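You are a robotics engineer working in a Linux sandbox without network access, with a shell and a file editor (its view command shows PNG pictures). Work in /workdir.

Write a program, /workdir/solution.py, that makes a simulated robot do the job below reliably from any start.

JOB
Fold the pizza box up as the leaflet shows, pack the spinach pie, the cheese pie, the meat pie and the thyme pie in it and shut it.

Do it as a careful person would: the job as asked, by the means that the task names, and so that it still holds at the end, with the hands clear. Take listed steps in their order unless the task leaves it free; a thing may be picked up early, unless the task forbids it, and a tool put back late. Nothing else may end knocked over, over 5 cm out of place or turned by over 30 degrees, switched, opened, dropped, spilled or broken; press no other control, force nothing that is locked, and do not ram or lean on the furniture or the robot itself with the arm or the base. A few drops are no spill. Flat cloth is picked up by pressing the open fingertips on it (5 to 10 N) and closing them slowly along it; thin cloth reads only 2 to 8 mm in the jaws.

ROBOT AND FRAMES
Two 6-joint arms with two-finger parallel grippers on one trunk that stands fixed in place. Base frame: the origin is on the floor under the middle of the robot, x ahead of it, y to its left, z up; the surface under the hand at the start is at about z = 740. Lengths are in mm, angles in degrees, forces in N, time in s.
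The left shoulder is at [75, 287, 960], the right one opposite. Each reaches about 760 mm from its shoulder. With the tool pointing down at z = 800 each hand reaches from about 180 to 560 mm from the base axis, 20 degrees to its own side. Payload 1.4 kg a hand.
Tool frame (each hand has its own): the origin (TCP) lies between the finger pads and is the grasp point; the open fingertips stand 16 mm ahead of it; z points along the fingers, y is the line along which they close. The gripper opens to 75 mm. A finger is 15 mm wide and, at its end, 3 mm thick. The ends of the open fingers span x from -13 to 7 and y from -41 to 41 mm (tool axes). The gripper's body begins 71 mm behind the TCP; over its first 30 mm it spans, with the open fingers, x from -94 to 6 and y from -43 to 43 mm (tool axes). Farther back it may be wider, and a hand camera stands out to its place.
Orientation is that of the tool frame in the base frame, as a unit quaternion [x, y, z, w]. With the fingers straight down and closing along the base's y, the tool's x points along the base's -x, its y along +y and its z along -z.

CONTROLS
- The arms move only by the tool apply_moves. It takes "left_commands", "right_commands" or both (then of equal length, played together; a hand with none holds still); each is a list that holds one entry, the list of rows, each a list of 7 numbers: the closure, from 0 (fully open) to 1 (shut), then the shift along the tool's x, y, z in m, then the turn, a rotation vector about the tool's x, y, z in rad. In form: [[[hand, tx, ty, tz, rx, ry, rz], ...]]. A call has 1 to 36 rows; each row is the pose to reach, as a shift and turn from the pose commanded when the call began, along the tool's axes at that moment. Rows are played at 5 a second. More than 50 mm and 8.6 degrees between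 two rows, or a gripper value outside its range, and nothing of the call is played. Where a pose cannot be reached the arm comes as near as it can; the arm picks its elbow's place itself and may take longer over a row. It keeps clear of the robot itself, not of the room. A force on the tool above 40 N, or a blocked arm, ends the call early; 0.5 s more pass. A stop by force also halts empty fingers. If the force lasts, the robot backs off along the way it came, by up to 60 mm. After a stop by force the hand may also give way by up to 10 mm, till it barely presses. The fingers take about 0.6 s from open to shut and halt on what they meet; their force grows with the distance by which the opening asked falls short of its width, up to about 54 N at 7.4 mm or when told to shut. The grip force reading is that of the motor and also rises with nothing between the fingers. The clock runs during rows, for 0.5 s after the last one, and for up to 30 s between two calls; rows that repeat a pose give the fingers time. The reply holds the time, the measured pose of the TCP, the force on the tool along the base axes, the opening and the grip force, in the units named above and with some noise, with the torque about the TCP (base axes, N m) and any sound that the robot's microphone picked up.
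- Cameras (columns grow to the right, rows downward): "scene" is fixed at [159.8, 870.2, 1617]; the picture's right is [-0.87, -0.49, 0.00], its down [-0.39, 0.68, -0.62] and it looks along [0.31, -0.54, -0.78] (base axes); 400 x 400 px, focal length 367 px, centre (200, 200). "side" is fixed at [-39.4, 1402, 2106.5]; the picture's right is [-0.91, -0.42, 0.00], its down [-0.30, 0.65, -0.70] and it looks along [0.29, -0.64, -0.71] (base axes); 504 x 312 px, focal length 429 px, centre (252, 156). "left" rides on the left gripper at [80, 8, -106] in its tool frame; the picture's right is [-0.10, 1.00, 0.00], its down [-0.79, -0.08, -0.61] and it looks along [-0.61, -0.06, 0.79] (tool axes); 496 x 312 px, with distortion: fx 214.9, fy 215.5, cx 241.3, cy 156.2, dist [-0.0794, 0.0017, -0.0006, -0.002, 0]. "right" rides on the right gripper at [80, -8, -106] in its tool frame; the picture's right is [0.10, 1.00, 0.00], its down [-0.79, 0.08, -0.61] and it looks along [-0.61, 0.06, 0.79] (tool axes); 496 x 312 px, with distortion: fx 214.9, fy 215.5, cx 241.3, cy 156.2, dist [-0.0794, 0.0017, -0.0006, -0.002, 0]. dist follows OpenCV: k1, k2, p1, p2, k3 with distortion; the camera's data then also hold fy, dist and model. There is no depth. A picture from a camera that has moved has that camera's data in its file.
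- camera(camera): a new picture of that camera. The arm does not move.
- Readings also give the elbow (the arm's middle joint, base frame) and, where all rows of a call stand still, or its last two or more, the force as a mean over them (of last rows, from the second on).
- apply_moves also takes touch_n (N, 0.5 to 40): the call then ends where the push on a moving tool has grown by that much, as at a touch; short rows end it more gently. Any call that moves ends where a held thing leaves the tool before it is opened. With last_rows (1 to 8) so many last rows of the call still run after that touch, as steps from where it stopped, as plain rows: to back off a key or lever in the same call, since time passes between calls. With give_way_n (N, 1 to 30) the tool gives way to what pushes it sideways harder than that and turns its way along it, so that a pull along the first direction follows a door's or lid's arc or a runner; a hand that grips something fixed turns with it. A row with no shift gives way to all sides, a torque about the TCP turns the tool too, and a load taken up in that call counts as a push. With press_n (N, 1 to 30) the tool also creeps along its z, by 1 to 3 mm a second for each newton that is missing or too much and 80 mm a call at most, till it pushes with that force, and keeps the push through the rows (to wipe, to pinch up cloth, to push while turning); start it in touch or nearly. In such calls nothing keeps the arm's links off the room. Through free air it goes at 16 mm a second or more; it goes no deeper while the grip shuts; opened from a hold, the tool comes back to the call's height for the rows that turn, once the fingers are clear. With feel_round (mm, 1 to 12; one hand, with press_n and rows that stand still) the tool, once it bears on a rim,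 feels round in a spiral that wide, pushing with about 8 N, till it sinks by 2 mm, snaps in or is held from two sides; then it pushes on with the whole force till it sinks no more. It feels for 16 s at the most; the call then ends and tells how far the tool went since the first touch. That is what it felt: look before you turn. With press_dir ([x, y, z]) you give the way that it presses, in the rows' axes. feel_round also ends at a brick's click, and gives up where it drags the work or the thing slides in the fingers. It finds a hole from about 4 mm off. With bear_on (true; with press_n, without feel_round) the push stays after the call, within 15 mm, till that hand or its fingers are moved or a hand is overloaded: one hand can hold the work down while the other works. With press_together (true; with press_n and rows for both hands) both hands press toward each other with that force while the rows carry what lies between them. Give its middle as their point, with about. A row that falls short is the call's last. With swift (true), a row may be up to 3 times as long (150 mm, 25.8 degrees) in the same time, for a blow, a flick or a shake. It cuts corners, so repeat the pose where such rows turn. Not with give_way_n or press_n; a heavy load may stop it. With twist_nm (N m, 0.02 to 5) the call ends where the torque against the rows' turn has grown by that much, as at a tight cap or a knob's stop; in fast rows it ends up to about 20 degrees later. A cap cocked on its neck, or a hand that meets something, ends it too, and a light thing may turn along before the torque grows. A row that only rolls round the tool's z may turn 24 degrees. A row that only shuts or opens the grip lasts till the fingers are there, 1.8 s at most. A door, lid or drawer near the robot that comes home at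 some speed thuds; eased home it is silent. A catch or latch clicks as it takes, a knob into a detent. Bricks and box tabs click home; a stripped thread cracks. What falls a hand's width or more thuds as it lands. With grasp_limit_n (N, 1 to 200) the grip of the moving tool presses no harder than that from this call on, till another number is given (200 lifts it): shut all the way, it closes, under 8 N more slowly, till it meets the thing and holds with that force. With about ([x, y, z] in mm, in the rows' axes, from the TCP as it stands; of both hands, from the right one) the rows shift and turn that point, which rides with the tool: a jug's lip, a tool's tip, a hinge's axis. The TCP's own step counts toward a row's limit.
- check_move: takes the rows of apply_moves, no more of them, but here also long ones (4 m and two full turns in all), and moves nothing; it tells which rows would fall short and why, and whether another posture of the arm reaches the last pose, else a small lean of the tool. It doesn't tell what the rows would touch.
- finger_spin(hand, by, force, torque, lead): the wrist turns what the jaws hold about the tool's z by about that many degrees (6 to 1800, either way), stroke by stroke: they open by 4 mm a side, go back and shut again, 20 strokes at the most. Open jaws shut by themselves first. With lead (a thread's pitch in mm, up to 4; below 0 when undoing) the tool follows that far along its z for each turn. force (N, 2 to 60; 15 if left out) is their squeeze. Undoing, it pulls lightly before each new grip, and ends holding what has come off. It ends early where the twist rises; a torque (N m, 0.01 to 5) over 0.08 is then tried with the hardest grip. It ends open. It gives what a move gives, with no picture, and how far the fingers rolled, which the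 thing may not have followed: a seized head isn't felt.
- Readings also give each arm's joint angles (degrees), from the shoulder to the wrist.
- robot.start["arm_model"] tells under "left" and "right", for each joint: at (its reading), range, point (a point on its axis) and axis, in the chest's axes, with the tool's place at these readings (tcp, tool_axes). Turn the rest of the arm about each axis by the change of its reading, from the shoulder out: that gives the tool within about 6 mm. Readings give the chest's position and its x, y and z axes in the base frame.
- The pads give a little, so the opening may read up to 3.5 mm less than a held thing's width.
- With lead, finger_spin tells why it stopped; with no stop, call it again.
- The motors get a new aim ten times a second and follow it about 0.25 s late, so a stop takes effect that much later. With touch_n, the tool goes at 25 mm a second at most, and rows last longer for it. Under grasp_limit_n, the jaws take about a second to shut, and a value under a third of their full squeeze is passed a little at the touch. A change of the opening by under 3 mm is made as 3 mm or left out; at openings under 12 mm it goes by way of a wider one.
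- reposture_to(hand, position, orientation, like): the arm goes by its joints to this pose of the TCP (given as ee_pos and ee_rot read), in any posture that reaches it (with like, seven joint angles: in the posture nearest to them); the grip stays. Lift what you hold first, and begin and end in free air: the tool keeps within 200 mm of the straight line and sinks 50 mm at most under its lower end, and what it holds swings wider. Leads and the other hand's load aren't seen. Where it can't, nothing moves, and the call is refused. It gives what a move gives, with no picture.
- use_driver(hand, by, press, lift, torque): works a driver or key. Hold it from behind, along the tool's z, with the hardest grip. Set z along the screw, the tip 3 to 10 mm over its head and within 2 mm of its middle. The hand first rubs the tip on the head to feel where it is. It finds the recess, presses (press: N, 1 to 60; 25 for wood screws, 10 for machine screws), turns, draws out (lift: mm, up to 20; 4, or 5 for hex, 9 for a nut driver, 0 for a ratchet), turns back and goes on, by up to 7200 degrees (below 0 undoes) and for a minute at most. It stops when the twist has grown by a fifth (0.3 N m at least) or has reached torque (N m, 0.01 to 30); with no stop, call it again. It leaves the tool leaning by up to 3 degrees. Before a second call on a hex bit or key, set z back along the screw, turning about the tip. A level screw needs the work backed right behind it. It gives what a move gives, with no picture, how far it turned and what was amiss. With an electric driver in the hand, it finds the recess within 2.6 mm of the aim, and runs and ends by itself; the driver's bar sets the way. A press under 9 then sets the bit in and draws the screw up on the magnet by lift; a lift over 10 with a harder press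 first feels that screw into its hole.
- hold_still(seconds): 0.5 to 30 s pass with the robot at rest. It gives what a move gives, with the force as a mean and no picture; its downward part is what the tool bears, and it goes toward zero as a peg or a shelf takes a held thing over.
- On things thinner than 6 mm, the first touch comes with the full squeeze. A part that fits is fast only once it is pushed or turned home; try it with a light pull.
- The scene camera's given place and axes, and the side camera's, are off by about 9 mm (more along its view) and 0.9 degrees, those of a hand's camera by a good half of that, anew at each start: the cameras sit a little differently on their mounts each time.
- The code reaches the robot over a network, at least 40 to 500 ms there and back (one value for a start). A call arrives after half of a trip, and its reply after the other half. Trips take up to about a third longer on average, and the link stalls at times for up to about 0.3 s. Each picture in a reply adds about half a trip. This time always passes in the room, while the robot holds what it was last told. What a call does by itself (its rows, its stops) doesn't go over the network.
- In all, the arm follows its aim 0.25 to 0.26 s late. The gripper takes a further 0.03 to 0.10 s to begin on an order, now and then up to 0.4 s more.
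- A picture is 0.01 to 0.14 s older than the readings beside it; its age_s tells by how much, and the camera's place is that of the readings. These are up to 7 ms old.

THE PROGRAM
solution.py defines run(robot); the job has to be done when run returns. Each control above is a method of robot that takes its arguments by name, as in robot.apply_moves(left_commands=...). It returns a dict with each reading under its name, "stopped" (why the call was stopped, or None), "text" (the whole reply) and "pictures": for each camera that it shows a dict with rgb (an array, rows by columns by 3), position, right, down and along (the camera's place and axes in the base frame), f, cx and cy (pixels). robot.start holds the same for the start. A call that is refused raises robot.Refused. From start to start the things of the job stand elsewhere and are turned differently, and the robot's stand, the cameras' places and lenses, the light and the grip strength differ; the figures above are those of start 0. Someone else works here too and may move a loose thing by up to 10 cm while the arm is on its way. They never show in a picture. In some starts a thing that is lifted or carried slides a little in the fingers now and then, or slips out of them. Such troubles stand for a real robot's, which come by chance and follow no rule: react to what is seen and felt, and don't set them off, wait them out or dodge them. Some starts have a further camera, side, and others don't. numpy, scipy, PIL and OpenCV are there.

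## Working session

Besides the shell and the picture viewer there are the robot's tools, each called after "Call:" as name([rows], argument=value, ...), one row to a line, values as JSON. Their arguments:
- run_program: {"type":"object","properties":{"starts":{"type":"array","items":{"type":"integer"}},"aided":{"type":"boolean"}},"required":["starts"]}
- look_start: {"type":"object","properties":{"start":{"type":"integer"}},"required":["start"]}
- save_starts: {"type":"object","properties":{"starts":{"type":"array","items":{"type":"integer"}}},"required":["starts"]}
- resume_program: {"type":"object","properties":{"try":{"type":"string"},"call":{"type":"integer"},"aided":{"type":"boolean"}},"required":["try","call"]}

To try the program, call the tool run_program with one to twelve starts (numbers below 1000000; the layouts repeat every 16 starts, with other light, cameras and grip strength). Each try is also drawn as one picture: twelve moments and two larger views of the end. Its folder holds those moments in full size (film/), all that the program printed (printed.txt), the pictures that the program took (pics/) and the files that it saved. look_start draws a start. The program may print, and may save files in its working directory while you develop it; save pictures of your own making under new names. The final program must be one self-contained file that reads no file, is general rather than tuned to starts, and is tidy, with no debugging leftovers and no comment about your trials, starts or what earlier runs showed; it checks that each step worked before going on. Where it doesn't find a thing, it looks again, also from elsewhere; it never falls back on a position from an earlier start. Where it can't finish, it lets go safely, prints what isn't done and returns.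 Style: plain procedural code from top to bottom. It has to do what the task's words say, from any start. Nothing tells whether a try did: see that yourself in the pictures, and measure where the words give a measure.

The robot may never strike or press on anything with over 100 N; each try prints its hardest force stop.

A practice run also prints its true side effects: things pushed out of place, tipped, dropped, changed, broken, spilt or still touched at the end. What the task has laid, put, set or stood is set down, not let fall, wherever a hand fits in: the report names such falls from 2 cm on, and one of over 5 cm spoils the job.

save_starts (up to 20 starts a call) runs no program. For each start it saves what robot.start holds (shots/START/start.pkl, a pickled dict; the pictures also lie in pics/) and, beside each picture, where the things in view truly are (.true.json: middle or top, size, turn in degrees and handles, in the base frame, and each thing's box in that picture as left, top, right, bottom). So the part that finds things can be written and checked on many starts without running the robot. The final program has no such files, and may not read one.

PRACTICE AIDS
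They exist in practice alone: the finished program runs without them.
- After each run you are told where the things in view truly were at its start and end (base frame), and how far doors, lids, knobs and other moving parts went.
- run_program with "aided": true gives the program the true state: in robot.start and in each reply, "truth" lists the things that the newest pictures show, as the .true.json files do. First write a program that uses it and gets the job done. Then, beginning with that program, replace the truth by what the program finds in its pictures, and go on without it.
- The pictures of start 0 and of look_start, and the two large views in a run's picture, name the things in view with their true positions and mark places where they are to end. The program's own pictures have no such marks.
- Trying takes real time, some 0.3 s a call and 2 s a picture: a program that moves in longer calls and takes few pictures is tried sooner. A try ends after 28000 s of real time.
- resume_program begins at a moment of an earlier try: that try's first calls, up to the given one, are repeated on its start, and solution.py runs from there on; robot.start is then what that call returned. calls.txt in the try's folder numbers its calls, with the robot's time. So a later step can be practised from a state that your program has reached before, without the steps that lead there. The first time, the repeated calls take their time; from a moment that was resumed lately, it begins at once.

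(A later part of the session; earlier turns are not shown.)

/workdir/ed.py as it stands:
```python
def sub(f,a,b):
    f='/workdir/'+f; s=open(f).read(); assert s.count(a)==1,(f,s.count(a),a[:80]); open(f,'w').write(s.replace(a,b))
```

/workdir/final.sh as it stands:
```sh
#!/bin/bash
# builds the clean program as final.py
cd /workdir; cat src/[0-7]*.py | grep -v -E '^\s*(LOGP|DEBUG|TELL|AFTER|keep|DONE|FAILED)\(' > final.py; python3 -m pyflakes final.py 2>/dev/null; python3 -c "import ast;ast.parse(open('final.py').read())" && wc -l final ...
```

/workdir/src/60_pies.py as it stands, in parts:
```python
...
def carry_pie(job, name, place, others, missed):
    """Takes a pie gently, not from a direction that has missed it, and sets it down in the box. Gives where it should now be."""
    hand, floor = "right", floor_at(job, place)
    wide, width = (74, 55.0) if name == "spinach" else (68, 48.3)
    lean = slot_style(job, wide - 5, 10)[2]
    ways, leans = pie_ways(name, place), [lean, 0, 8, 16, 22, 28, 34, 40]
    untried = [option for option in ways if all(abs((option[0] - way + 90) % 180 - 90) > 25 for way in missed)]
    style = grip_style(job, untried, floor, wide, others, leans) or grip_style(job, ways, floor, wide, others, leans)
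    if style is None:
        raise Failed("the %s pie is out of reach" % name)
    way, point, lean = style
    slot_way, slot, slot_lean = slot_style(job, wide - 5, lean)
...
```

```bash
cd /workdir && python3 - <<'E'
from ed import sub
sub('src/60_pies.py','(68, 48.3)','(69, 48.3)')
E
./final.sh; python3 -c "import pyflakes" ; sed -n '1,55p' final.py; sed -n '/^def run/,$p' final.py; sed -n '/^def level/,/^def pinch_flap/p' final.py
```

```text
2241 final.py
"""Folds a pizza box from its flat blank, packs four pies into it and shuts it."""
import re
from types import SimpleNamespace

import cv2
import numpy as np
from scipy.spatial.transform import Rotation

TABLE = 740.0
HANDS = ("left", "right")
UP = np.array([0.0, 0.0, 1.0])


class Failed(Exception):
    """A step could not be done."""


# ---------------------------------------------------------------- small geometry

def turn(axis, degrees):
    x, y, z = axis
    c, s = np.cos(np.radians(degrees)), np.sin(np.radians(degrees))
    k = 1 - c
    return np.array([[c + x * x * k, x * y * k - z * s, x * z * k + y * s],
                     [y * x * k + z * s, c + y * y * k, y * z * k - x * s],
                     [z * x * k - y * s, z * y * k + x * s, c + z * z * k]])


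def from_vector(degrees):
    size = np.linalg.norm(degrees)
    return turn(np.asarray(degrees) / size, size) if size > 1e-9 else np.eye(3)


def to_vector(R):
    return np.degrees(Rotation.from_matrix(R).as_rotvec())


def unit(v):
    v = np.asarray(v, float)
    return v / (np.linalg.norm(v, axis=-1, keepdims=True) + 1e-12)


def cross(a, b):
    return np.stack([a[..., 1] * b[..., 2] - a[..., 2] * b[..., 1],
                     a[..., 2] * b[..., 0] - a[..., 0] * b[..., 2],
                     a[..., 0] * b[..., 1] - a[..., 1] * b[..., 0]], -1)


def tool_axes(z, y):
    """The tool's axes with the fingers along z, closing as nearly along y as may be."""
    z = unit(z)
    x = unit(cross(np.asarray(y, float), z))
    return np.array([x, cross(z, x), z]).T


def run(robot):
    job = begin(robot)
    undone = []
    for words, step in STEPS:
        if undone or not attempt(job, words, step):
            undone.append(words)
    if not attempt(job, "put the tray back", tidy_up):
        undone.append("put the tray back")
    if STEPS[-1][0] not in undone and not attempt(job, "keep the lid shut", check_lid):
        undone.append("keep the lid shut")
    print("Not done: %s." % "; ".join(undone) if undone else "The box is folded, packed and shut.")
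def level(point, height):
    return np.array([point[0], point[1], TABLE + height])


def heading(job):
    return turn(UP, job.x[2])


def at(job, u, v, height):
    return heading(job) @ (u, v, 0) + (job.x[0], job.x[1], TABLE + height)


def supposing(job, views, changes):
    """A fit of the views with some numbers of the box's state set anew, each given as (index, spread, value)."""
    trial = SimpleNamespace(**{**vars(job), "x": job.x.copy(), "P": job.P.copy()})
    for change in changes:
        loosen(trial, *change)
    x, P, counts = fit_views(trial, views)
    met, shown = counts.sum(0)
    covered = sum(card_covered(job, view, x[BOX]) for view in views)
    return SimpleNamespace(x=x, P=P, share=met / max(shown, 1), merit=covered - 5 * (shown - met) - 250 * bool(changes))


def observe(job, *cameras, views=(), guesses=()):
    """Updates the estimate from new pictures, trying guesses at creases too. Tells if the box lay elsewhere."""
    views, before = [*views, *look(job, *cameras)], job.x[:3].copy()
    fits = [supposing(job, views, changes) for changes in [[], *guesses]]
    if max(fit.share for fit in fits) < 0.7:
        views += look(job, *(camera for camera in ("scene", "side") if camera in job.robot.start["pictures"] and camera not in cameras))
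        fits = [supposing(job, views, changes) for changes in [[], *guesses]]
        for place, score in [find_box(job, view) for view in views]:
            if score > 0.3:
                fits += [supposing(job, views, [*zip(range(3), (15, 15, 3), place), *changes]) for changes in [[], *guesses]]
    best = max(fits, key=lambda fit: fit.merit)
    job.x, job.P, job.share = best.x, best.P, best.share
    return np.linalg.norm((job.x[:3] - before) * (1, 1, 3)) > 30


def recheck(job, hand, guesses=()):
    """Looks once more from where a hand is about to start its work."""
    unsettle(job, 1.5, 0.3)
    if observe(job, hand, guesses=guesses):
        raise Failed("the box has moved")


def unsettle(job, shift, swing):
    """Lets the box's place be less sure, as after it has been touched."""
    for index, spread in enumerate((shift, shift, swing)):
        loosen(job, index, spread)


def view_from(job, hand, target, distance, roll=0, least_lean=0):
    """Brings a hand to where its camera sees the target in the free half of its picture."""
    def poses_of(style):
        R = downward(job, hand, target, *style[:2])
        return [(target - R @ (style[2] * unit([-0.28, 0, 0.96]) + (80, 0, -106)), R, 75)]

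    styles = [(lean, roll * share, distance + extra) for extra in (0, 60) for share in (1, 0.6, 0)
              for lean in range(least_lean, 61, 10)]
    style = choose(job, hand, styles, poses_of, 25)
    if style is None:
        return False
    travel(job, hand, *poses_of(style)[0])
    return True


def facing(job):
    """The quarter turn from the box's u axis that the left camera faces most nearly."""
    x = aimed_pose(job, "left")[1][:, 0] @ heading(job)
    return 90 * round(np.degrees(np.arctan2(-x[1], -x[0])) / 90)


def survey(job, *spots, way=None, distance=250, guesses=()):
    """Looks at the box around some points (u, v) with the left camera, facing this many degrees from its u axis."""
    hand, views, way = "left", [], facing(job) if way is None else way
    for spot in spots:
        target = at(job, *spot, 0)
        away = target - job.arm[hand].points[0]
        roll = job.x[2] + way - np.degrees(np.arctan2(away[1], away[0]))
        view_from(job, hand, target, distance, (roll + 180) % 360 - 180)
        views += look(job, hand)
    observe(job, "scene", views=views, guesses=guesses)


def park(job, hand):
    view_from(job, hand, np.array([400.0, 430.0 if hand == "left" else -400.0, TABLE]), 350)


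def calibrate(job, hand, sights):
    """Learns how an arm truly stands by looking at the box, with several guesses at its wrist while that is unsure."""
    pitch, yaw = PART[hand].start + 3, PART[hand].start + 4
    for u, v, distance, roll, lean in sights:
        if view_from(job, hand, at(job, u, v, 0), distance, roll, lean):
            views = look(job, hand)
            learn_mount(job, views[0])
            guesses = [[(pitch, 3, a), (yaw, 3, b)] for a in (-6, 0, 6) for b in (-5, 0, 5)]
            observe(job, views=views, guesses=guesses if job.P[yaw, yaw] > 2.5 ** 2 else ())


def felt_height(job, hand, local, height):
    """Learns from a point of the hand that rests on something at this height over the table."""
    p, R = pose(job, hand)
    point, row = p + R @ local, np.zeros(len(job.x))
    row[PART[hand]] = error_effects(job.arm[hand], job.x[PART[hand]], job.q[hand], point)[2]
    miss = TABLE + height - point[2]
    if -7 < miss < 16:
        measure(job, row, miss, 0.8)


def touch_down(job, hand, p, R, opening, height):
    """Feels for a surface that should lie just under the fingertips at this pose. Tells if it is there."""
    follow(job, hand, [(p + 8 * UP, R, opening)], speed=8)
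    settle(job, hand, p + 8 * UP, R, opening, within=1.5)
    for step in (11, 5, 5, 5, 5):
        before, (aim, axes) = pose(job, hand)[0][2], aimed_pose(job, hand)
        if follow(job, hand, [(aim - step * UP, axes, opening)], speed=3) or before - pose(job, hand)[0][2] < 0.4 * step:
            felt_height(job, hand, TIP, height)
            return True
    return False


def tap(job, hand, spot):
    """Tells whether the shut fingertips find the table at a spot."""
    def poses_of(lean):
        R = downward(job, hand, spot, lean, 0)
        return [(level(spot, rise) - R @ TIP, R, 0) for rise in (60, 0)]

    lean = choose(job, hand, (0, 12, 24, 34), poses_of, 10)
    if lean is None:
        return False
    above, on = poses_of(lean)
    travel(job, hand, *above)
    found = touch_down(job, hand, *on, 0)
    follow(job, hand, [above], speed=14)
    return found


def feel_table_edge(job):
    """Taps the table before the blank, to learn how near to the robot the box may be slid."""
    frames = panel_frames(job.x[BOX])
    x, off, job.table_edge = 250, 250, job.x[0] - 118
    while job.table_edge - off > 12:
        y = next(y for y in range(int(job.x[1]) - 100, -900, -20) if from_card(frames, level((x, y), 0)) > 20)
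        if tap(job, "left", level((x, y), 0)):
            job.table_edge = x
        else:
            off = x
        x = (off + job.table_edge) / 2


# ---------------------------------------------------------------- raising a flap that lies flat

WIDTH = {"near side": 53.2, "far side": 53.2, "near wing": 43.1, "far wing": 43.1, "flap": 44.3}
LEVEL_TILT = -2.4
DEPTH = {"near side": 22, "far side": 22, "near wing": 11.5, "far wing": 11.5, "flap": 16.3}
# Rows for which a crease is held over: walls and wings are to stay square, the flap to keep some spring.
LINGER = {"near side": 45, "far side": 50, "near wing": 45, "far wing": 45, "flap": 13}
SIDE_PLACES, WING_PLACES = (0, -30, 30, -60, 60, -84, 84), (0, -40, 40)
PLACES = {"near side": SIDE_PLACES, "far side": SIDE_PLACES, "near wing": WING_PLACES, "far wing": WING_PLACES,
          "flap": (0, -30, 30, -58, 58)}


def hinge(job, name, along):
    """A point on a crease, and the level direction from there out over its flap."""
    parent, point, axis, _ = PANELS[name]
    R, t = (part[NAMES.index(parent)] for part in panel_frames(job.x[BOX]))
    axis = np.array([*axis, 0.0])
    return R @ ((*point, 0) + along * axis) + t, unit(cross(UP, R @ axis))


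def rising(out, degrees):
    return out * np.cos(np.radians(degrees)) + UP * np.sin(np.radians(degrees))


def jaws(out, side, tilt, inner_tip, opening):
    """The pose with one fingertip at a point and the other further out, the hand tilted inward."""
    R = tool_axes(rising(out, tilt - 90), side * rising(out, tilt))
    return inner_tip + rising(out, tilt) * opening / 2 - R @ TIP, R


def flap_site(job, name, tilts, overhang, last_pose):
    """Where along a flap, which way round and how far tilted the left hand can work on it, or None."""
    def site_of(style):
        crease, out = hinge(job, name, style[0])
        return SimpleNamespace(hand="left", name=name, along=style[0], side=style[1], tilt=style[2],
                               crease=crease, out=out, extra=0.0)

    def poses_of(style):
        site = site_of(style)
        tip, wide, last = last_pose(site)
        return [(*jaws(site.out, site.side, 0, tip + 70 * UP, wide), wide),
                (*jaws(site.out, site.side, -3, tip, wide), wide), last]

    places = [along for along in PLACES[name] if hinge(job, name, along)[0][0] > job.table_edge - overhang]
    for tilt in tilts:
        style = choose(job, "left", [(along, side, tilt) for along in places for side in (1, -1)], poses_of)
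        if style:
            return site_of(style)
    return None


def pinning_site(job, name, tilts, inset, gap):
    def last_pose(site):
        tip = site.crease - inset * site.out
        wide = min(75, inset + 8 + WIDTH[name] * np.cos(np.radians(job.x[CREASE[name]])))
        return tip, wide, (*jaws(site.out, site.side, site.tilt, tip, gap), gap)

    return flap_site(job, name, tilts, -8, last_pose)


def clamping_site(job, name, tilts):
    def last_pose(site):
        wide = WIDTH[name] * np.cos(np.radians(job.x[CREASE[name]])) + 18
        return site.crease - 12 * site.out, wide, (*fork_pose(site, grip_depth(job, name), 92 + site.tilt, 2 + site.tilt), 3)

    return flap_site(job, name, tilts, 28, last_pose)


def straddle(job, site, spare, wide):
    """Sets one fingertip a little beyond a flap's edge and the other on the card inside its crease."""
    hand, name = site.hand, site.name
    for above in (True, False):
        site.crease, site.out = hinge(job, name, site.along)
        angle = np.radians(job.x[CREASE[name]])
        site.reach = WIDTH[name] * np.cos(angle) + HALF_CARD * np.sin(angle)
        site.tip = site.crease + (site.reach + spare - wide) * site.out + HALF_CARD * UP
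        p, R = jaws(site.out, site.side, LEVEL_TILT, site.tip, wide)
        if above:
            travel(job, hand, p + (WIDTH[name] * np.sin(angle) + 45) * UP, R, wide)
            recheck(job, hand)
    follow(job, hand, [(p + 6 * UP, R, wide)], speed=12, grasp_limit_n=200)
    settle(job, hand, p + 6 * UP, R, wide, within=1.2)
    aim, axes = aimed_pose(job, hand)
    follow(job, hand, [(aim - 11 * UP, axes, wide)], speed=3)
    felt_height(job, hand, TIP, 1.2)


def pinned(job, site, tilt, gap, newtons, slant, share=0.0):
    """The pose to command for the inner fingertip to pin the card down, pushing inward by a share of that."""
    force = -newtons * ((1 + site.extra) * UP + slant * site.out)
    return bearing(job, site.hand, *jaws(site.out, site.side, tilt, site.tip, gap), force, site.tip + share * gap * site.out)


def pin(job, site, tilt, gap, newtons, slant, share, opening):
    """Pins the card down, and makes up for what the push then lacks."""
    follow(job, site.hand, [(*pinned(job, site, tilt, gap, newtons, slant, share), opening)], speed=14, rest=2)
    site.extra = float(np.clip(site.extra + 1 - (force_on(job, site.hand)[2] + 1.5) / newtons, -0.2, 0.3))


def leave(job, site, tilt, gap):
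    """Eases off a flap, lets it spring back and rises."""
    hand, out, side = site.hand, site.out, site.side
    follow(job, hand, [(*pinned(job, site, tilt, 75, 6, 0), 75)], speed=14, rest=2)
    follow(job, hand, [(*jaws(out, side, tilt, site.tip + 5 * UP, 75), 75)], speed=20, spin=6, rest=0)


def pinch_flap(job, site, inset):Traceback (most recent call last):
  File "<string>", line 1, in <module>
    import pyflakes
ModuleNotFoundError: No module named 'pyflakes'
```

```bash
cd /workdir && sed -n '/^def pinch_flap/,/^def see_tray/p' final.py; sed -n '/^def attempt/,/^def run/p' final.py
```

```text
def pinch_flap(job, site, inset):
    """Pinches a low flap's edge against a fingertip that pins the card, and tilts it up. Tells if it held."""
    hand, start = site.hand, job.x[CREASE[site.name]]
    wide = min(75, WIDTH[site.name] + inset + 10)
    straddle(job, site, 4.5, wide)
    gap = min(wide - 8, site.reach + inset)
    follow(job, hand, [(*pinned(job, site, LEVEL_TILT, wide, 11, 0.33, 0.45), wide)], speed=14, rest=0)
    site.tip = site.crease + (site.reach - gap) * site.out + HALF_CARD * UP
    follow(job, hand, [(*pinned(job, site, LEVEL_TILT, gap, 11, 0.33, 0.45), gap - 1)], rest=4)
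    pin(job, site, LEVEL_TILT, gap, 25, 0.2, 0.1, gap - 1)
    follow(job, hand, [(*pinned(job, site, LEVEL_TILT, gap, 25, 0.2, 0.1), 0)], rest=3, grasp_limit_n=20)
    held, last = opening_of(job, hand) > WIDTH[site.name] - 12, 0
    if held:
        way = [(*pinned(job, site, tilt, gap, np.interp(tilt, (22, 45), (25, 16)), np.interp(tilt, (18, 45), (0.2, -0.3)), -0.2), 0)
               for tilt in np.linspace(0, site.tilt, int(site.tilt / 2.5))]
        stopped = follow(job, hand, way, speed=30, spin=6, rest=25)
        held, last = not stopped and opening_of(job, hand) > WIDTH[site.name] - 16, site.tilt
    leave(job, site, last, gap)
    follow(job, hand, [(*jaws(site.out, site.side, 0, site.tip + 65 * UP - 6 * site.out, 75), 75)], speed=14, spin=6, leeway=True)
    loosen(job, CREASE[site.name], 6, max(start, 0.65 * (site.tilt + start + inset / 2 - 12) if held else 8))
    unsettle(job, 4, 1.2)
    return held


def fork_pose(site, depth, angle, tilt):
    """The pose whose outer pad has a flap's edge that deep, while the inner fingertip rides on its face."""
    out, width, slant = site.out, WIDTH[site.name], np.radians(angle - tilt)
    gap = min(width * np.cos(slant), depth / np.tan(slant)) + 3 * np.sin(slant)
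    edge = site.crease + width * rising(out, angle) + HALF_CARD * np.sin(slant) * rising(out, tilt)
    return jaws(out, site.side, tilt, edge + depth * rising(out, tilt - 90) - gap * rising(out, tilt), gap)


def grip_depth(job, name):
    return min(DEPTH[name], WIDTH[name] * np.sin(np.radians(job.x[CREASE[name]])) - HALF_CARD)


def press_flap(job, site, radius):
    """Parts the jaws a little round a leaning flap, and presses it right down with the outer fingertip."""
    def pressed(angle, newtons, opening):
        tip = site.crease + radius * rising(site.out, angle) + HALF_CARD * rising(site.out, angle - 90)
        p, R = jaws(site.out, site.side, site.tilt, tip - opening * rising(site.out, site.tilt), opening)
        return (*bearing(job, site.hand, p, R, -newtons * (UP + 0.3 * site.out), tip), opening)

    first = 90 + site.tilt
    follow(job, site.hand, [(*pressed(first, 7, 3)[:2], 0)], speed=14, rest=1)
    follow(job, site.hand, [pressed(first, 8, 13)], rest=2, sliding=True)
    way = [pressed(first + (152 - first) * share, 8 + 5 * share, 13) for share in np.linspace(0, 1, 7)]
    follow(job, site.hand, way, speed=14, rest=LINGER[site.name], sliding=True)
    follow(job, site.hand, [pressed(first, 6, 13), pressed(first, 2, 13)], speed=14, rest=0, sliding=True)


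def stand_flap(job, site):
    """Shuts the jaws on a flap that is part way up, which stands it between them, and tilts it inward."""
    hand = site.hand
    straddle(job, site, 7, min(75, WIDTH[site.name] * np.cos(np.radians(job.x[CREASE[site.name]])) + 18))
    start, depth, bend = job.x[CREASE[site.name]], grip_depth(job, site.name), 87 + site.tilt
    way = [(*fork_pose(site, depth, angle, 0), 0) for angle in np.linspace(start, 90, 20)]
    if start > 30:
        follow(job, hand, [(*way[0][:2], job.grip[hand])], rest=0)
    follow(job, hand, way[:1], rest=4, grasp_limit_n=22)
    follow(job, hand, way[1:], rest=2)
    held = 0.8 < opening_of(job, hand) < 9
    way = [fork_pose(site, depth, 90 + tilt, tilt) for tilt in np.arange(site.tilt, -1, -3.0)[::-1]]
    if held:
        further = (36 if start < 50 else 30) <= site.tilt < 60
        follow(job, hand, [(p - 3 * UP, R, 0) for p, R in way], speed=14, rest=LINGER[site.name] if site.tilt > 60 else 25, grasp_limit_n=50)
        if further:
            press_flap(job, site, WIDTH[site.name] - depth)
            bend = 150
        follow(job, hand, [(p, R, job.grip[hand]) for p, R in way[::-2]], speed=25, spin=6.5, rest=0, sliding=True)
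    follow(job, hand, [(*way[0], 55)], rest=3)
    follow(job, hand, [(way[0][0] + 45 * UP, way[0][1], 55)], speed=14)
    loosen(job, CREASE[site.name], 8, max(start, rest_angle(bend)) if held else start)
    for ear in (name for name in NAMES if PANELS[name][0] == site.name):
        loosen(job, CREASE[ear], 8, min(job.x[CREASE[ear]], -8 * (bend > 140)))
    unsettle(job, 6, 2)


def rest_angle(bend):
    """The angle that a crease springs back to after it has been held bent for some seconds."""
    return 0.63 * bend - 5


def raise_flap(job, name, least, place=None):
    """Works a flap up stage by stage, with the box kept near a place, till it stays at the least angle or more."""
    point, axis = np.array(PANELS[name][1:3])
    spots = [point * (1, 0.9) + out * np.array([-axis[1], axis[0]]) for out in (50, -110)]
    for attempt in range(10):
        angle = job.x[CREASE[name]]
        if angle >= least:
            return
        least -= 2 * (angle > least - 10)
        if place:
            shift_box(job, place, [point * (1.25 if angle < 19 else 0.85, 1)])
        if angle < 19:
            deep = angle < 3.5 and attempt % 3 == 2
            site = pinning_site(job, name, *(((17,), 20, 70) if deep else ((45, 40, 35, 30, 22), 2, WIDTH[name])))
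            site and pinch_flap(job, site, 24 if deep else 2)
        elif site := clamping_site(job, name, (62, 48, 42, 37, 33, 30, 22, 12)):
            stand_flap(job, site)
        if not site:
            raise Failed("the %s is out of reach" % name)
        angles = np.clip(job.x[CREASE[name]] + np.array([-30, 30]), 3, 85)
        survey(job, *spots, guesses=[[(CREASE[name], 8, angle)] for angle in angles])
    raise Failed("the %s does not stay up" % name)


# ---------------------------------------------------------------- moving and holding the box

def room_at(job, place):
    """The room that the box would have there, to the tray and to whatever stands beyond it."""
    points = placed(panel_frames(np.r_[place, job.x[3:17]]), EDGE_PANEL, EDGE_POINT)
    return min(job.far_limit - points[:, 0].max(), from_tray(job.tray, points) - 12)


def support_at(job, place, needs):
    """How far onto the table the box's middle strip and some further points (u, v) of it would lie there."""
    points = np.array([(-45, -100), (-45, 350), *needs])
    return (points @ turn(UP, place[2])[0, :2]).min() + place[0] - job.table_edge


def best_place(job, wish, needs):
    """The place nearest to the wish that the box can slide to."""
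    now = job.x[:3]
    needed = min(0, room_at(job, now) - 2)
    steps = np.stack(np.meshgrid(np.arange(-120, 121, 8), np.arange(0, 300, 12), (-12, -6, 0, 6, 12)), -1).reshape(-1, 3)
    for step in sorted(steps, key=lambda step: np.linalg.norm(step * (2, 1, 6))):
        place = wish + step
        if support_at(job, place, needs) >= 12 and room_at(job, place) >= 0 and \
                all(room_at(job, now + share * (place - now)) >= needed for share in np.linspace(0.1, 0.9, 9)):
            return place
    return now.copy()


def wall_grip(place, u, v, side, rise, lean=0):
    B = turn(UP, place[2])
    R = B @ turn((1, 0, 0), -lean) @ tool_axes(-UP, (side, 0, 0))
    return B @ (u, v, 0) + (place[0], place[1], TABLE + 28 + rise) - R @ TIP, R


def shift_box(job, wish, needs=()):
    """Slides the box by a standing side wall to the best place near the wish, or beside it after a setback."""
    wish = np.add(wish, ((0.0, 0, 0), (0, 0, 0), (14, 36, -2), (-6, -30, 4))[job.setbacks % 4])
    for _ in range(3):
        goal = best_place(job, wish, needs)
        if np.linalg.norm((goal - job.x[:3]) * (1, 0.6, 4)) < 16 and support_at(job, job.x[:3], needs) > 2:
            return
        styles = [(name, v, side) for v in (40, 0, 70, -40) for name in ("near side", "far side") for side in (1, -1)
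                  if job.x[CREASE[name]] > 45]

        def poses_of(style):
            u = PANELS[style[0]][1][0]
            return [(*wall_grip(place, u, *style[1:], rise), 56) for place in (job.x[:3], goal) for rise in (50, 0)]

        style = choose(job, "left", styles, poses_of)
        if style is None:
            raise Failed("no wall to slide the box by is in reach")
        name, v, side = style
        u = PANELS[name][1][0]
        top = u + np.sign(u) * 30 * np.cos(np.radians(job.x[CREASE[name]]))
        travel(job, "left", *wall_grip(job.x[:3], top, v, side, 55), 56)
        recheck(job, "left")
        start = job.x[:3].copy()
        follow(job, "left", [(*wall_grip(start, top, v, side, 0), 56)], grasp_limit_n=40)
        follow(job, "left", [(*wall_grip(start, u, v, side, 0), 0)], rest=6)
        if 0.8 < opening_of(job, "left") < 6:
            follow(job, "left", [(*wall_grip(start + share * (goal - start), u, v, side, 4), 0)
                                 for share in np.linspace(0, 1, 9)], speed=8, spin=2)
            settle(job, "left", *wall_grip(goal, u, v, side, 2), 0, within=3)
            for index in range(3):
                loosen(job, index, 0.1, goal[index])
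        p, R = aimed_pose(job, "left")
        follow(job, "left", [(p, R, 56)], rest=3)
        follow(job, "left", [(p + 55 * UP, R, 56)], speed=14)
        unsettle(job, 6, 2)
        loosen(job, CREASE[name], 2)
        survey(job, (0, 30))


def hold_box(job, hand, spots, way, leans, newtons):
    """Presses the box down with both fingertips of a hand, which point this many degrees from its u axis."""
    ahead = heading(job) @ turn(UP, way)[:, 0]

    def poses_of(style):
        R = tool_axes(rising(ahead, style[1] - 90), style[2] * cross(UP, ahead))
        return [(at(job, *style[0], 3 + rise) - R @ TIP, R, 36) for rise in (70, 0)]

    style = choose(job, hand, [(spot, lean, side) for spot in spots for lean in leans for side in (1, -1)], poses_of, 15)
    if style is None:
        raise Failed("the %s hand finds no place to hold the box" % hand)
    above, (p, R, _) = poses_of(style)
    travel(job, hand, *above)
    recheck(job, hand)
    follow(job, hand, [(p + 5 * UP, R, 36)], speed=12, rest=0)
    follow(job, hand, [(p - 5 * UP, R, 36)], speed=3, rest=0)
    for _ in range(3):
        follow(job, hand, [(*pressing(job, hand, p, R, newtons, p + R @ TIP), 36)], rest=2)
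        if force_on(job, hand)[2] > 0.7 * newtons:
            return [above, (p + 6 * UP, R, 36)]
        p = p - 5 * UP
    raise Failed("the %s hand does not find the box under it" % hand)


def facing_from(job, hand, u, v):
    """The direction from an arm's foot to a point of the box, in degrees from its u axis."""
    away = (at(job, u, v, 0) - job.arm[hand].points[0]) @ heading(job)
    return np.degrees(np.arctan2(away[1], away[0]))


def let_go(job, hand, hold):
    follow(job, hand, hold[::-1], speed=12)
    unsettle(job, 2, 0.5)


# ---------------------------------------------------------------- the ears

def ear_grip(job, name, style, angle, rise):
    """The pose with the jaws round an ear that is bent by this angle, and the wrist near its crease."""
    (u, v), (side, slant, _) = np.sign(PANELS[name][1]), style
    lean = 30 * np.cos(np.radians(job.x[CREASE[PANELS[name][0]]])) * max(0, 1 - angle / 60)
    way = heading(job) @ (-u * np.sin(np.radians(angle)), v * np.cos(np.radians(angle)), 0)
    R = tool_axes(rising(way, slant - 90), side * cross(way, UP))
    return at(job, u * (96.5 + lean), v * 98.3, 33 + rise) + 46 * way - R @ TIP, R


def fold_ear(job, name, bend=146):
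    """Takes an ear between the jaws and turns it about its crease, far enough for it to stay square."""
    ear, wall = CREASE[name], CREASE[PANELS[name][0]]

    def poses_of(style):
        first = max(job.x[ear], -10) + style[2]
        return [(*ear_grip(job, name, style, angle, rise), 40) for angle, rise in ((first, 50), (first, 0), (50, 0), (100, 0), (bend, 0))]

    style = choose(job, "left", [(*grip, lead) for lead in (0, 15, 28) for grip in ((1, 0), (-1, 24), (-1, 12), (-1, 0))], poses_of, 8)
    if style is None:
        raise Failed("the %s is out of reach" % name)
    travel(job, "left", *poses_of(style)[0][:2], 75)
    recheck(job, "left", [[(ear, 6, job.x[ear] + change)] for change in (-18, 18)])
    first = max(job.x[ear], -10) + style[2]
    wide = min(75, 44 + 1.4 * (first - job.x[ear]))
    follow(job, "left", [(*ear_grip(job, name, style, first, rise), wide) for rise in (45, 0)], grasp_limit_n=22)
    follow(job, "left", [(*ear_grip(job, name, style, first, 0), 0)], rest=7)
    held = 0.8 < opening_of(job, "left") < 6
    if held:
        follow(job, "left", [(*ear_grip(job, name, style, angle, 0), 0) for angle in np.linspace(first, bend, 24)], spin=7.5, rest=40)
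        held = 0.8 < opening_of(job, "left") < 6 and np.abs(job.aim["left"] - job.q["left"]).max() < 12
        first = rest_angle(bend)
        follow(job, "left", [(*ear_grip(job, name, style, angle, 0), 0) for angle in np.linspace(bend, first, 10)], spin=7.5)
        loosen(job, ear, 3, first)
    follow(job, "left", [(*ear_grip(job, name, style, first, 0), 26)], rest=3)
    follow(job, "left", [(*ear_grip(job, name, style, first, 50), 26)], speed=14)
    loosen(job, wall, 1.5, min(job.x[wall], 91) if held else job.x[wall])
    unsettle(job, 3, 1)
    observe(job, "left", "scene", guesses=[[(ear, 10, angle)] for angle in ((20, 55) if held else (-25, 0, 25, 55))])
    if job.x[ear] < 70:
        raise Failed("the %s does not stay in" % name)


# ---------------------------------------------------------------- the front wall

def toward(degrees):
    """The direction of a panel, inward and upward, that has been turned this far up from lying flat."""
    return np.array([-np.cos(np.radians(degrees)), np.sin(np.radians(degrees))])


def stage(tip, force, tilt, opening):
    """The pushing fingertip's place and force (inward, up) from the front crease, the hand's tilt and its opening."""
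    return SimpleNamespace(tip=np.array(tip, float), force=np.array(force, float), tilt=tilt, opening=opening)


def lifting_stage(front):
    bent = min(front / 16, 1)
    wall = front + 15 * bent
    face = max(wall, 65)
    edge = 53.2 * toward(front) + 6.7 * toward(front + 8 * bent) + 52 * toward(wall)
    force = bent * 2.3 * toward((front + wall) / 2 + 90) - 1.5 * unit(edge)
    return stage(edge - min(17, edge[1] - 3) * toward(face) - 2 * toward(face + 90), force, -40, 0)


def leaning_stage(tip, force, tilt):
    """A stage with the outer fingertip against the upright front wall."""
    return stage(tip, force, tilt, (tip[0] + HALF_CARD) / np.cos(np.radians(tilt)))


ASTRIDE = [stage((22, 71), (0, 0), 0, 40), stage((22, 30), (0, 0), 0, 40), leaning_stage((28, 9), (2, -3), 0)]


def between(a, b):
    count = int(max(np.linalg.norm(b.tip - a.tip) / 5, abs(b.opening - a.opening) / 3.2, np.linalg.norm(b.force - a.force) / 2, 1))
    return [stage(*(x + (y - x) * (i + 1) / count for x, y in zip(vars(a).values(), vars(b).values()))) for i in range(count)]


def rolling_pose(job, style, stage, back=0.0):
    """The hand's pose at a stage of the roll, its push and the point where that acts."""
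    along, side, swing = style
    crease, out = hinge(job, "front", along)
    point = crease + (back - stage.tip[0]) * out + stage.tip[1] * UP
    p, R = jaws(out, side, stage.tilt, point, stage.opening)
    lean = turn(out, swing)
    return point + lean @ (p - point), lean @ R, stage.force[1] * UP - stage.force[0] * out, point


def clamp_side(job):
    """Holds the near wall upright with the left hand. Gives the way out."""
    hand, u = "left", PANELS["near side"][1][0]
    top = u - 30 * np.cos(np.radians(job.x[CREASE["near side"]]))

    def poses_of(style):
        return [(*wall_grip(job.x[:3], top, style[0], 1, rise, style[1]), 50) for rise in (60, 0)]

    style = choose(job, hand, [(v, lean) for lean in (14, 7, 0) for v in (45, 60, 25)], poses_of, 15)
    if style is None:
        raise Failed("the near wall is out of reach")
    travel(job, hand, *poses_of(style)[0])
    recheck(job, hand)
    above, low = poses_of(style)
    follow(job, hand, [low], grasp_limit_n=200)
    p, R = wall_grip(job.x[:3], u, style[0], 1, 0, style[1])
    follow(job, hand, [(p, R, 0)], rest=6)
    if not 0.5 < opening_of(job, hand) < 6:
        raise Failed("the left hand does not find the near wall")
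    loosen(job, CREASE["near side"], 1, 90)
    unsettle(job, 4, 1.5)
    return [above, (p, R, 50), (p, R, 50), (p, R, 0)]


def weigh_down(job, hold):
    """Presses the box onto the table by the wall in the left hand. That has to stay plumb:
    leaning in it would catch the inner wall's edge, and leaning out it would lift its ear."""
    hand, (p, R, _) = "left", hold[-1]
    follow(job, hand, [(p, R, 0), (*bearing(job, hand, p, R, -24 * UP, p + R @ TIP), 0)], speed=6, spin=2, rest=2)
    for _ in range(3):
        inward = np.degrees(np.arcsin(-pose(job, hand)[1][2, 1])) - 0.3
        if abs(inward) < 0.5:
            break
        aim, axes = aimed_pose(job, hand)
        follow(job, hand, [(aim, turn(heading(job)[:, 1], -inward) @ axes, 0)])


def arch_stage(outer_tip, push):
    """A stage with the wide open jaws astride a front wall that is half rolled."""
    return stage(outer_tip + 75 * toward(130), (push, 0), -50, 75)


def get_under(job, style, first, hold):
    """Tips the box up by the left hand's hold, and slips the right fingertips under the edge of its flat front."""
    hand = "right"
    p, R = rolling_pose(job, style, first, 18)[:2]
    follow(job, hand, [(p + 20 * UP, R, 0)])
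    touch_down(job, hand, p - (p + R @ TIP)[2] * UP + (TABLE + 2.8) * UP, R, 0, 2.8)
    p, R = hold[-1][:2]
    tip, pivot = turn(heading(job)[:, 0], -5), at(job, 0, 110, 0)
    follow(job, "left", [(pivot + tip @ (p - pivot) + 8 * UP, tip @ R, 0)], speed=6, spin=2, rest=2)
    under = rolling_pose(job, style, first, -2)[:2]
    follow(job, hand, [(*under, 0)], speed=6)
    settle(job, hand, *under, 0, within=2)


def roll_through(job, style, stages):
    way = []
    for step in (step for a, b in zip(stages, stages[1:]) for step in between(a, b)):
        p, R, force, point = rolling_pose(job, style, step)
        way.append((*bearing(job, "right", p, R, force, point), step.opening))
    follow(job, "right", way, speed=14, spin=5, rest=2, sliding=True, grasp_limit_n=200)


def roll_front(job, hold):
    """Lifts the front wall by the edge of its inner wall and rolls that over the ears. Gives the hand's style."""
    hand = "right"
    front, bent = job.x[CREASE["front"]], job.x[CREASE["top"]] + job.x[CREASE["inner"]]
    lift = [lifting_stage(angle) for angle in np.arange(7, 52, 4.0) if angle >= min(front - 8, 40)]
    over = [stage((-32, 82), (2.4, 0.3), -40, 25), stage((-16, 83), (2.2, 0), -40, 45), stage((0, 84), (2.2, 0), -40, 56),
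            stage((10, 84), (5, -0.5), -40, 56), stage((18, 81), (6.5, -2.5), -40, 56), stage((26, 75), (4.5, -3.5), -40, 56)]
    if bent > 48:
        lift, over = [arch_stage((-40, 28), 0)], [arch_stage((-20, 32), 4), arch_stage((-1.5, 32), 7)]
    down = [stage((27, 66), (2.5, -4.5), -40, 56), stage((26, 56), (2, -7), -40, 54), stage((26, 46), (2.5, -9), -36, 48),
            leaning_stage((30, 40), (4, -9), -26), leaning_stage((31, 33), (4, -7), -16), leaning_stage((29, 23), (3, -4), -5),
            leaning_stage((28, 9), (2, -3), 0)]
    if front > 80:
        lift, over, down = ([step] for step in ASTRIDE)

    def poses_of(style):
        return [(*rolling_pose(job, style, step)[:2], step.opening) for step in lift[::3] + over + down + ASTRIDE[:1]]

    styles = [(along, side, swing) for swing in (0, 15, 28) for along in (0, 22, -22) for side in (1, -1)]
    style = choose(job, hand, styles, poses_of, 8)
    if style is None:
        raise Failed("the front wall is out of reach")
    p, R = rolling_pose(job, style, lift[0], 18)[:2]
    travel(job, hand, p + 70 * UP, R, lift[0].opening)
    recheck(job, hand)
    if front < 12:
        get_under(job, style, lift[0], hold)
    else:
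        follow(job, hand, [(*rolling_pose(job, style, lift[0], 18)[:2], lift[0].opening)])
    weigh_down(job, hold)
    roll_through(job, style, lift[:1] + lift + over)
    roll_through(job, style, over[-1:] + down)
    return style


def squeeze_front(job, style):
    """Shuts the jaws low down on the rolled front wall, and pushes it down between the pads."""
    hand = "right"
    for hardest in (11, 13, 15):
        pushes = [leaning_stage((28, 9), (2, -newtons), 0) for newtons in (3, hardest)]
        roll_through(job, style, pushes[:1] + pushes)
        roll_through(job, style, pushes[::-1] + [leaning_stage((9, 9), (1, 0), 0)])
        follow(job, hand, [(*pose(job, hand), job.grip[hand])], speed=14, sliding=True)
        move_jaws(job, hand, 0, 6, grasp_limit_n=200, sliding=True)
        if opening_of(job, hand) < 12:
            break
    if not 6 < opening_of(job, hand) < 12:
        raise Failed("the inner wall does not go down")
    move_jaws(job, hand, 0, 7, grasp_limit_n=22, sliding=True)
    resume(job, hand)
    p, R = pose(job, hand)
    follow(job, hand, [(*pressing(job, hand, p, R, 27, p + R @ TIP), 0)], rest=5, speed=4, sliding=True)
    follow(job, hand, [(*pose(job, hand), 0)], speed=14, sliding=True)
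    resume(job, hand)


def press_ridge(job, inward):
    """Presses the shut fingertips on the front wall's ridge, a little inward of where the jaws now have the wall."""
    hand = "right"
    p, R = pose(job, hand)
    p = p + (TABLE + 57 - (p + R @ TIP)[2]) * UP + inward * heading(job)[:, 1]
    move_jaws(job, hand, 34, 3, grasp_limit_n=200)
    follow(job, hand, [(p + 14 * UP, R, 34)])
    move_jaws(job, hand, 0, 3)
    if opening_of(job, hand) > 4:
        raise Failed("the front wall springs open")
    settle(job, hand, p + 6 * UP, R, 0, tries=3)
    nudge(job, hand, -9 * UP)
    follow(job, hand, [(*pressing(job, hand, p, R, 28, p + R @ TIP), 0)], speed=7, rest=20)
    follow(job, hand, [(p, R, 0), (p + 14 * UP, R, 0)], speed=12)
    move_jaws(job, hand, 40, 3)


def latch_front(job, style):
    """Presses the inner wall's tabs into their slots, again and again while they are not heard to click."""
    for attempt, inward in enumerate((1.8, 3.5, 0.5)):
        if attempt:
            roll_through(job, style, ASTRIDE)
        squeeze_front(job, style)
        press_ridge(job, inward)
        if job.clicks >= 2:
            break


# ---------------------------------------------------------------- the lid

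LID_GUESSES = [[(CREASE["back"], 6, back), (CREASE["lid"], 8, lid)] for back, lid in ((85, 72), (70, 45), (52, 20), (33, 8))]


def lid_point(job, back, lid, local):
    """Where a point of the lid, given as on the flat blank, is at these angles of the back wall and the lid."""
    box = job.x[BOX].copy()
    box[CREASE["back"]], box[CREASE["lid"]] = back, lid
    return placed(panel_frames(box), [NAMES.index("lid")], np.array([local], float))[0]


def raise_back(job):
    """Takes the lid by a wing and swings it up till the back wall stands."""
    hand = "left"

    def top(style):
        return min(92, style[2][1] + 70)

    def grip(style, angle, rise=0.0):
        name, v, leans = style
        R = heading(job) @ turn((1, 0, 0), np.interp(angle, (0, top(style)), leans)) @ tool_axes(-UP, (1, 0, 0))
        return lid_point(job, angle, 0, (PANELS[name][1][0], v, 19)) - R @ (TIP + (0, 0, rise)), R

    def poses_of(style):
        return [(*grip(style, angle, rise), 40) for angle, rise in ((0, 50), (0, 0), (45, 0), (top(style), 0), (44, 55))]

    styles = [(name, v, (first, last)) for last in (26, 20, 14, 7, 0) for first in (-12, 0)
              for name in ("near wing", "far wing") for v in (270, 245)]
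    style = choose(job, hand, styles, poses_of, 5)
    if style is None:
        raise Failed("the lid's wings are out of reach")
    travel(job, hand, *grip(style, 0, 50), 40)
    recheck(job, hand)
    follow(job, hand, [(*grip(style, 0), 40)], grasp_limit_n=20)
    follow(job, hand, [(*grip(style, 0), 0)], rest=6)
    if not 0.8 < opening_of(job, hand) < 6:
        raise Failed("the left hand does not find the lid's wing")
    follow(job, hand, [(*grip(style, angle), 0) for angle in np.linspace(0, top(style), 19)], speed=18, spin=6, rest=45)
    follow(job, hand, [(*grip(style, angle), 0) for angle in np.linspace(top(style), 44, 9)], speed=18, spin=6)
    follow(job, hand, [(*grip(style, 44), 30)], rest=3)
    follow(job, hand, [(*grip(style, 44, 55), 30)], speed=14)
    loosen(job, CREASE["back"], 6, 30)
    loosen(job, CREASE["lid"], 4, -1)


def poking_pose(job, style, inward, height):
    """The right hand's shut fingers, pointing into the box, with their end at a place from the front crease."""
    along, side, lean, swing = style
    crease, out = hinge(job, "front", along)
    ahead = turn(UP, -swing) @ -out
    R = tool_axes(rising(ahead, lean - 90), side * rising(ahead, lean))
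    return crease - inward * out + height * UP - R @ TIP, R


def guard_front(job):
    """Sets the right fingertips before the front wall, so that the box can't slide away."""
    styles = [(0, side, lean, swing) for lean in (62, 55) for swing in (10, 25) for side in (1, -1)]
    style = choose(job, "right", styles, lambda style: [(*poking_pose(job, style, *place), 0) for place in
                                                        ((-40, 85), (-4, 42), (22, 61))], 12)
    if style is None:
        raise Failed("the front wall is out of reach")
    travel(job, "right", *poking_pose(job, style, -40, 85), 0)
    recheck(job, "right")
    follow(job, "right", [(*poking_pose(job, style, -14, 42), 0)], grasp_limit_n=200)
    settle(job, "right", *poking_pose(job, style, -14, 42), 0, within=1.5)
    aim, axes = aimed_pose(job, "right")
    follow(job, "right", [(aim + 9 * heading(job)[:, 1], axes, 0)], speed=5)
    return style


def shut_lid(job, guard):
    """Pushes the lid over from behind with the fingertips, tucks its flap in and presses it home."""
    hand = "left"
    start = job.x[CREASE["back"]], min(job.x[CREASE["lid"]], 60)

    def push(style, back, lid, off=0.0):
        out, lean = np.array(style) * np.interp(lid, (35, 72), (1, 0.4))
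        behind = heading(job)[:, 1]
        R = heading(job) @ turn((0, 1, 0), -out) @ turn((1, 0, 0), -lean) @ tool_axes(-UP, (0, 1, 0))
        slope = max(back + lid, 105 - lean)
        edge = lid_point(job, back, lid, (0, 349.7, -HALF_CARD))
        across = np.interp(slope, (90, 150), (3.5, 1.5)) * rising(behind, slope - 90) + off * behind
        return edge - np.interp(lid, (20, 75), (25, 36)) * rising(behind, slope) + across - R @ TIP, R

    def pressed(lid, newtons):
        p, R = push(style, 90, lid)
        return (*bearing(job, hand, p, R, -newtons * UP, p + R @ TIP), 0)

    first = list(np.linspace(start, (90, max(6, start[1])), 10))
    first += [(90, lid) for lid in (*range(14, 70, 6), 73.5) if lid > start[1]]
    style = choose(job, hand, [(out, lean) for lean in (20, 12) for out in (28, 40)],
                   lambda style: [(*push(style, *angles, 25), 0) for angles in first[:1]])
    if style is None:
        raise Failed("the lid is out of reach")
    p, R = push(style, *start, 25)
    travel(job, hand, p + 70 * UP, R, 0)
    follow(job, hand, [(p, R, 0)], grasp_limit_n=200)
    stopped = follow(job, hand, [(*push(style, *angles), 0) for angles in first], speed=14)
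    if stopped or np.linalg.norm(pose(job, hand)[0] - push(style, 90, 73.5)[0]) > 22:
        follow(job, hand, [(*push(style, *angles), 0) for angles in first[-5::-2]] + [(p, R, 0), (p + 70 * UP, R, 0)])
        raise Failed("the lid jams")
    settle(job, hand, *push(style, 90, 73.5), 0, within=1.5)
    follow(job, "right", [(*poking_pose(job, guard, *place), 0) for place in ((-12, 42), (-12, 74))], speed=8)
    settle(job, "right", *poking_pose(job, guard, -12, 74), 0, within=1.5)
    nudge(job, "right", 27 * heading(job)[:, 1])
    settle(job, "right", *poking_pose(job, guard, 15, 74), 0, tries=1, within=2)
    nudge(job, hand, push(style, 90, 76)[0] - push(style, 90, 73.5)[0])
    nudge(job, "right", -9 * UP - 2 * heading(job)[:, 1])
    nudge(job, hand, push(style, 90, 80)[0] - push(style, 90, 76)[0])
    follow(job, "right", [(*poking_pose(job, guard, *place), 0) for place in ((-15, 66), (-50, 85))], speed=8)
    follow(job, hand, [pressed(lid, 3) for lid in (85, 88, 90)], speed=4)
    follow(job, hand, [pressed(90, 9)], speed=5, rest=65)
    p, R = push(style, 90, 90)
    follow(job, hand, [(p + 8 * UP, R, 0)], speed=5)
    follow(job, hand, [(p + 80 * UP, R, 0)])
    loosen(job, CREASE["back"], 2, 88)
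    loosen(job, CREASE["lid"], 3, 91)
    unsettle(job, 4, 1)


def look_at_lid(job):
    """Looks at the box from well above it. Tells if the lid is down."""
    back, lid = CREASE["back"], CREASE["lid"]
    loosen(job, back, 1)
    loosen(job, lid, 3)
    survey(job, (0, 0), way=0, distance=360, guesses=LID_GUESSES)
    park(job, "left")
    return job.x[back] + job.x[lid] > 176 and job.share > 0.8


# ---------------------------------------------------------------- the tray

def see_tray(job, near, reach, distance=290):
def attempt(job, words, step):
    """Does a step, drawing back and trying anew where it goes wrong. Tells if it got done."""
    for job.setbacks in range(5):
        try:
            step(job)
            return True
        except (Failed, job.robot.Refused) as trouble:
            print("Could not %s: %s." % (words, str(trouble).splitlines()[0]))
            back_off(job)
    return False


def run(robot):
```

```bash
cd /workdir && cat > lint.py <<'E'
import ast,sys,collections
src=open('final.py').read(); T=ast.parse(src)
loads=collections.Counter(n.id for n in ast.walk(T) if isinstance(n,ast.Name) and isinstance(n.ctx,ast.Load))
top=[]
for n in T.body:
    if isinstance(n,(ast.FunctionDef,ast.ClassDef)): top.append(n.name)
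    elif isinstance(n,ast.Assign): top+=[m.id for t in n.targets for m in ast.walk(t) if isinstance(m,ast.Name) and isinstance(m.ctx,ast.Store)]
print('unused top',[t for t in top if not loads[t]], 'dups',[t for t,c in collections.Counter(top).items() if c>1])
import builtins
for f in [n for n in ast.walk(T) if isinstance(n,ast.FunctionDef)]:
    st={n.id for n in ast.walk(f) if isinstance(n,ast.Name) and isinstance(n.ctx,ast.Store)}|{a.arg for a in f.args.args}
    ld={n.id for n in ast.walk(f) if isinstance(n,ast.Name) and isinstance(n.ctx,ast.Load)}
    u=st-ld-{'_'}
    if u: print(f.name,'unused',u)
allst={n.id for n in ast.walk(T) if isinstance(n,ast.Name) and isinstance(n.ctx,ast.Store)}|{a.arg for n in ast.walk(T) if isinstance(n,ast.arguments) for a in n.args+[x for x in (n.vararg,n.kwarg) if x]+n.kwonlyargs}|{n.name for n in ast.walk(T) if isinstance(n,(ast.FunctionDef,ast.ClassDef,ast.ExceptHandler))}|{'re','np','cv2','Rotation','SimpleNamespace'}|set(dir(builtins))
print('undefined',set(loads)-allst)
A=collections.defaultdict(set)
for n in ast.walk(T):
    if isinstance(n,ast.Attribute): A[type(n.ctx).__name__].add(n.attr)
    if isinstance(n,ast.Call) and getattr(n.func,'id','')=='SimpleNamespace': A['Store']|={k.arg for k in n.keywords if k.arg}
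print('attrs never read',A['Store']-A['Load'])
print('long lines',[(i+1,len(l)) for i,l in enumerate(src.split('\n')) if len(l)>130])
print([l.strip()[:110] for l in src.split('\n') if '#' in l and '-----' not in l])
E
python3 lint.py
```

```text
unused top ['run'] dups []
card_covered unused {'job'}
note unused {'R'}
leave unused {'gap'}
undefined set()
attrs never read set()
long lines [(361, 134), (625, 137), (927, 136), (1168, 132), (1220, 141), (1386, 138), (1388, 135), (1399, 134), (1443, 131), (1812, 133), (1820, 135), (1918, 135), (1993, 146), (2015, 151)]
['# How an arm differs from its readings: joint offsets, joint scale, sag per N m,', '# place and lean of its foot, place and lean of its camera.', '# Flat, in mm from the middle of its bottom: u across it, v along it toward the lid.', "# Each panel: what it hangs on, a point of its crease, the crease's axis, its outline.", "# The box's state: x, y and heading of its bottom, then the angle of each crease.", "# One estimate with its covariance holds the box, both arms' errors and the fixed cameras' errors.", '# Each pie: its outline, the turn after which that repeats, its size at foot and top, the colour of its middle', "# Poses are true ones; the estimate of the arm's errors turns them into commands.", '# Rows for which a crease is held over: walls and wings are to stay square, the flap to keep some spring.', "# A crust stands out by so much less on the box's card than on the tray."]
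```

```bash
cd /workdir && for d in runs/07[1267]_start* runs/080_start*; do s=${d##*start}; l=$((s%16)); if [ $l = 15 -o $l = 6 -o $l = 0 -o $l = 1 -o $l = 8 ]; then echo "$l ${d#runs/} $(grep -E '^tray|^roll' $d/log.txt | sed -E 's/([0-9]+\.[0-9])[0-9]+/\1/g; s/ +/ /g' | tr '\n' ' ' | cut -c1-190) $(grep -E '^#[0-9]+ roll the front' $d/log.txt | grep -o 'est \[[^]]*\]' | head -1)"; fi; done | sort -n; head -12 runs/080_start143/log.txt | cut -c1-170
```

```text
0 071_start48 tray [ 538. -139. 158.] felt -341.8 goal [ 538. -249. 158.] roll (0, -1, 0) -0.0 -0.1 12.2  
0 072_start80 tray [ 542. -139. 160.] felt -340.4 goal [ 542. -239. 160.] roll (0, -1, 0) 0.0 -0.1 12.2  est [388.2 121.2   5.8]
0 076_start96 tray [ 536. -148. 158.] felt -350.8 goal [ 536. -248. 158.] roll (0, -1, 0) 0.0 -0.1 12.2  est [386.6 123.2   6.4]
0 077_start112 tray [ 536. -154. 158.] felt -324.8 goal [ 536. -244. 158.] roll (0, -1, 0) -0.0 -0.2 12.2  est [388.  124.4   7.3]
1 071_start49 tray [474. -87. 92.] felt -292.9 goal [ 484. -217. 92.] roll (0, -1, 0) 0.0 -0.1 12.2  est [392.3 119.3   6.2]
1 072_start81 tray [470. -94. 92.] felt -299.9 goal [ 490. -214. 92.] roll (0, -1, 0) 0.1 -0.1 9.4  est [393.4 119.    6.7]
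1 076_start97 tray [465. -93. 92.] felt -298.9 goal [ 495. -213. 92.] roll (22, -1, 0) 0.0 -0.0 12.2  est [388.1 123.4   7. ]
1 077_start113 tray [470. -92. 92.] felt -297.9 goal [ 500. -212. 92.] roll (0, -1, 0) 0.0 -0.1 12.0  est [388.4 121.    6.6]
1 077_start129 tray [476. -80. 92.] felt -317.9 goal [ 476. -220. 92.] roll (0, -1, 0) 0.0 -0.1 11.3  est [397.1 121.5   5.6]
6 071_start54 tray [378. -46. 43.] felt -351.3 goal [ 418. -256. 43.] roll (0, -1, 0) -0.1 -0.1 12.2  est [387.7 121.3   5.9]
6 076_start102 tray [382. -42. 43.] felt -347.3 goal [ 392. -262. 43.] roll (0, -1, 0) -0.1 -0.0 12.2  est [384.8 121.5   6.2]
6 080_start134 tray [384. -44. 42.] felt -349.3 goal [ 384. -264. 42.] roll (0, -1, 0) -0.1 -0.1 12.2  est [382.6 126.1   6.6]
8 071_start72 tray [ 414. -124. 136.] felt -333.2 goal [ 434. -254. 136.] roll (0, -1, 0) -0.1 -0.2 12.2  est [381.8 116.6   5.2]
8 072_start88 tray [ 412. -118. 136.] felt -327.2 goal [ 432. -248. 136.] roll (0, -1, 0) -0.0 -0.1 12.2  est [386.3 122.3   6.5]
8 076_start104 tray [ 411. -124. 136.] felt -333.2 goal [ 431. -254. 136.] roll (0, -1, 0) -0.0 -0.1 12.2  est [384.4 121.7   6.7]
8 080_start136 tray [ 413. -119. 136.] felt -328.2 goal [ 433. -249. 136.] roll (0, -1, 0) -0.0 -0.1 12.2  est [386.3 123.7   6.8]
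15 072_start95 tray [473. -94. 159.] felt -328.1 goal [ 483. -244. 159.] roll (22, -1, 0) 0.1 -0.0 12.2  est [383.6 123.9   7.3]
15 077_start111 tray [480. -84. 161.] felt -316.7 goal [ 490. -234. 161.] roll (0, -1, 0) 0.0 -0.0 12.2  est [395.1 120.4   6.6]
15 080_start143 tray [475. -77. 161.] felt -309.7 goal [485. -77. 161.] roll None 0.1 -0.0 None roll (22, -1, 28) 1.0 -2.3 2.5  est [384.7 275.2   5.6]
== kept 20 0 t=27
   touch -0.1
   touch -7.4
table edge 268.39526455646563
   touch 1.1
   touch 0.3
   touch -0.1
   touch -0.1
tray [475. -77. 161.] felt -309.76232811350025 goal [485. -77. 161.]
== kept 133 1 t=157
  #154 ns pinch 30,1 tilt 45/45 op 48.2 -> est 23 true nan at [440.1 308.9   9.8] sh 0.98
  #184 ns stand 30,1 tilt 36/37 op 2.5  #188 ns parted 30,1 tilt 36/37 op 12.9  #192 ns pressed 30,1 tilt 37/37 op 13.3 -> est 79 true nan at [454.8 311.9  10.3] sh 0.98
```

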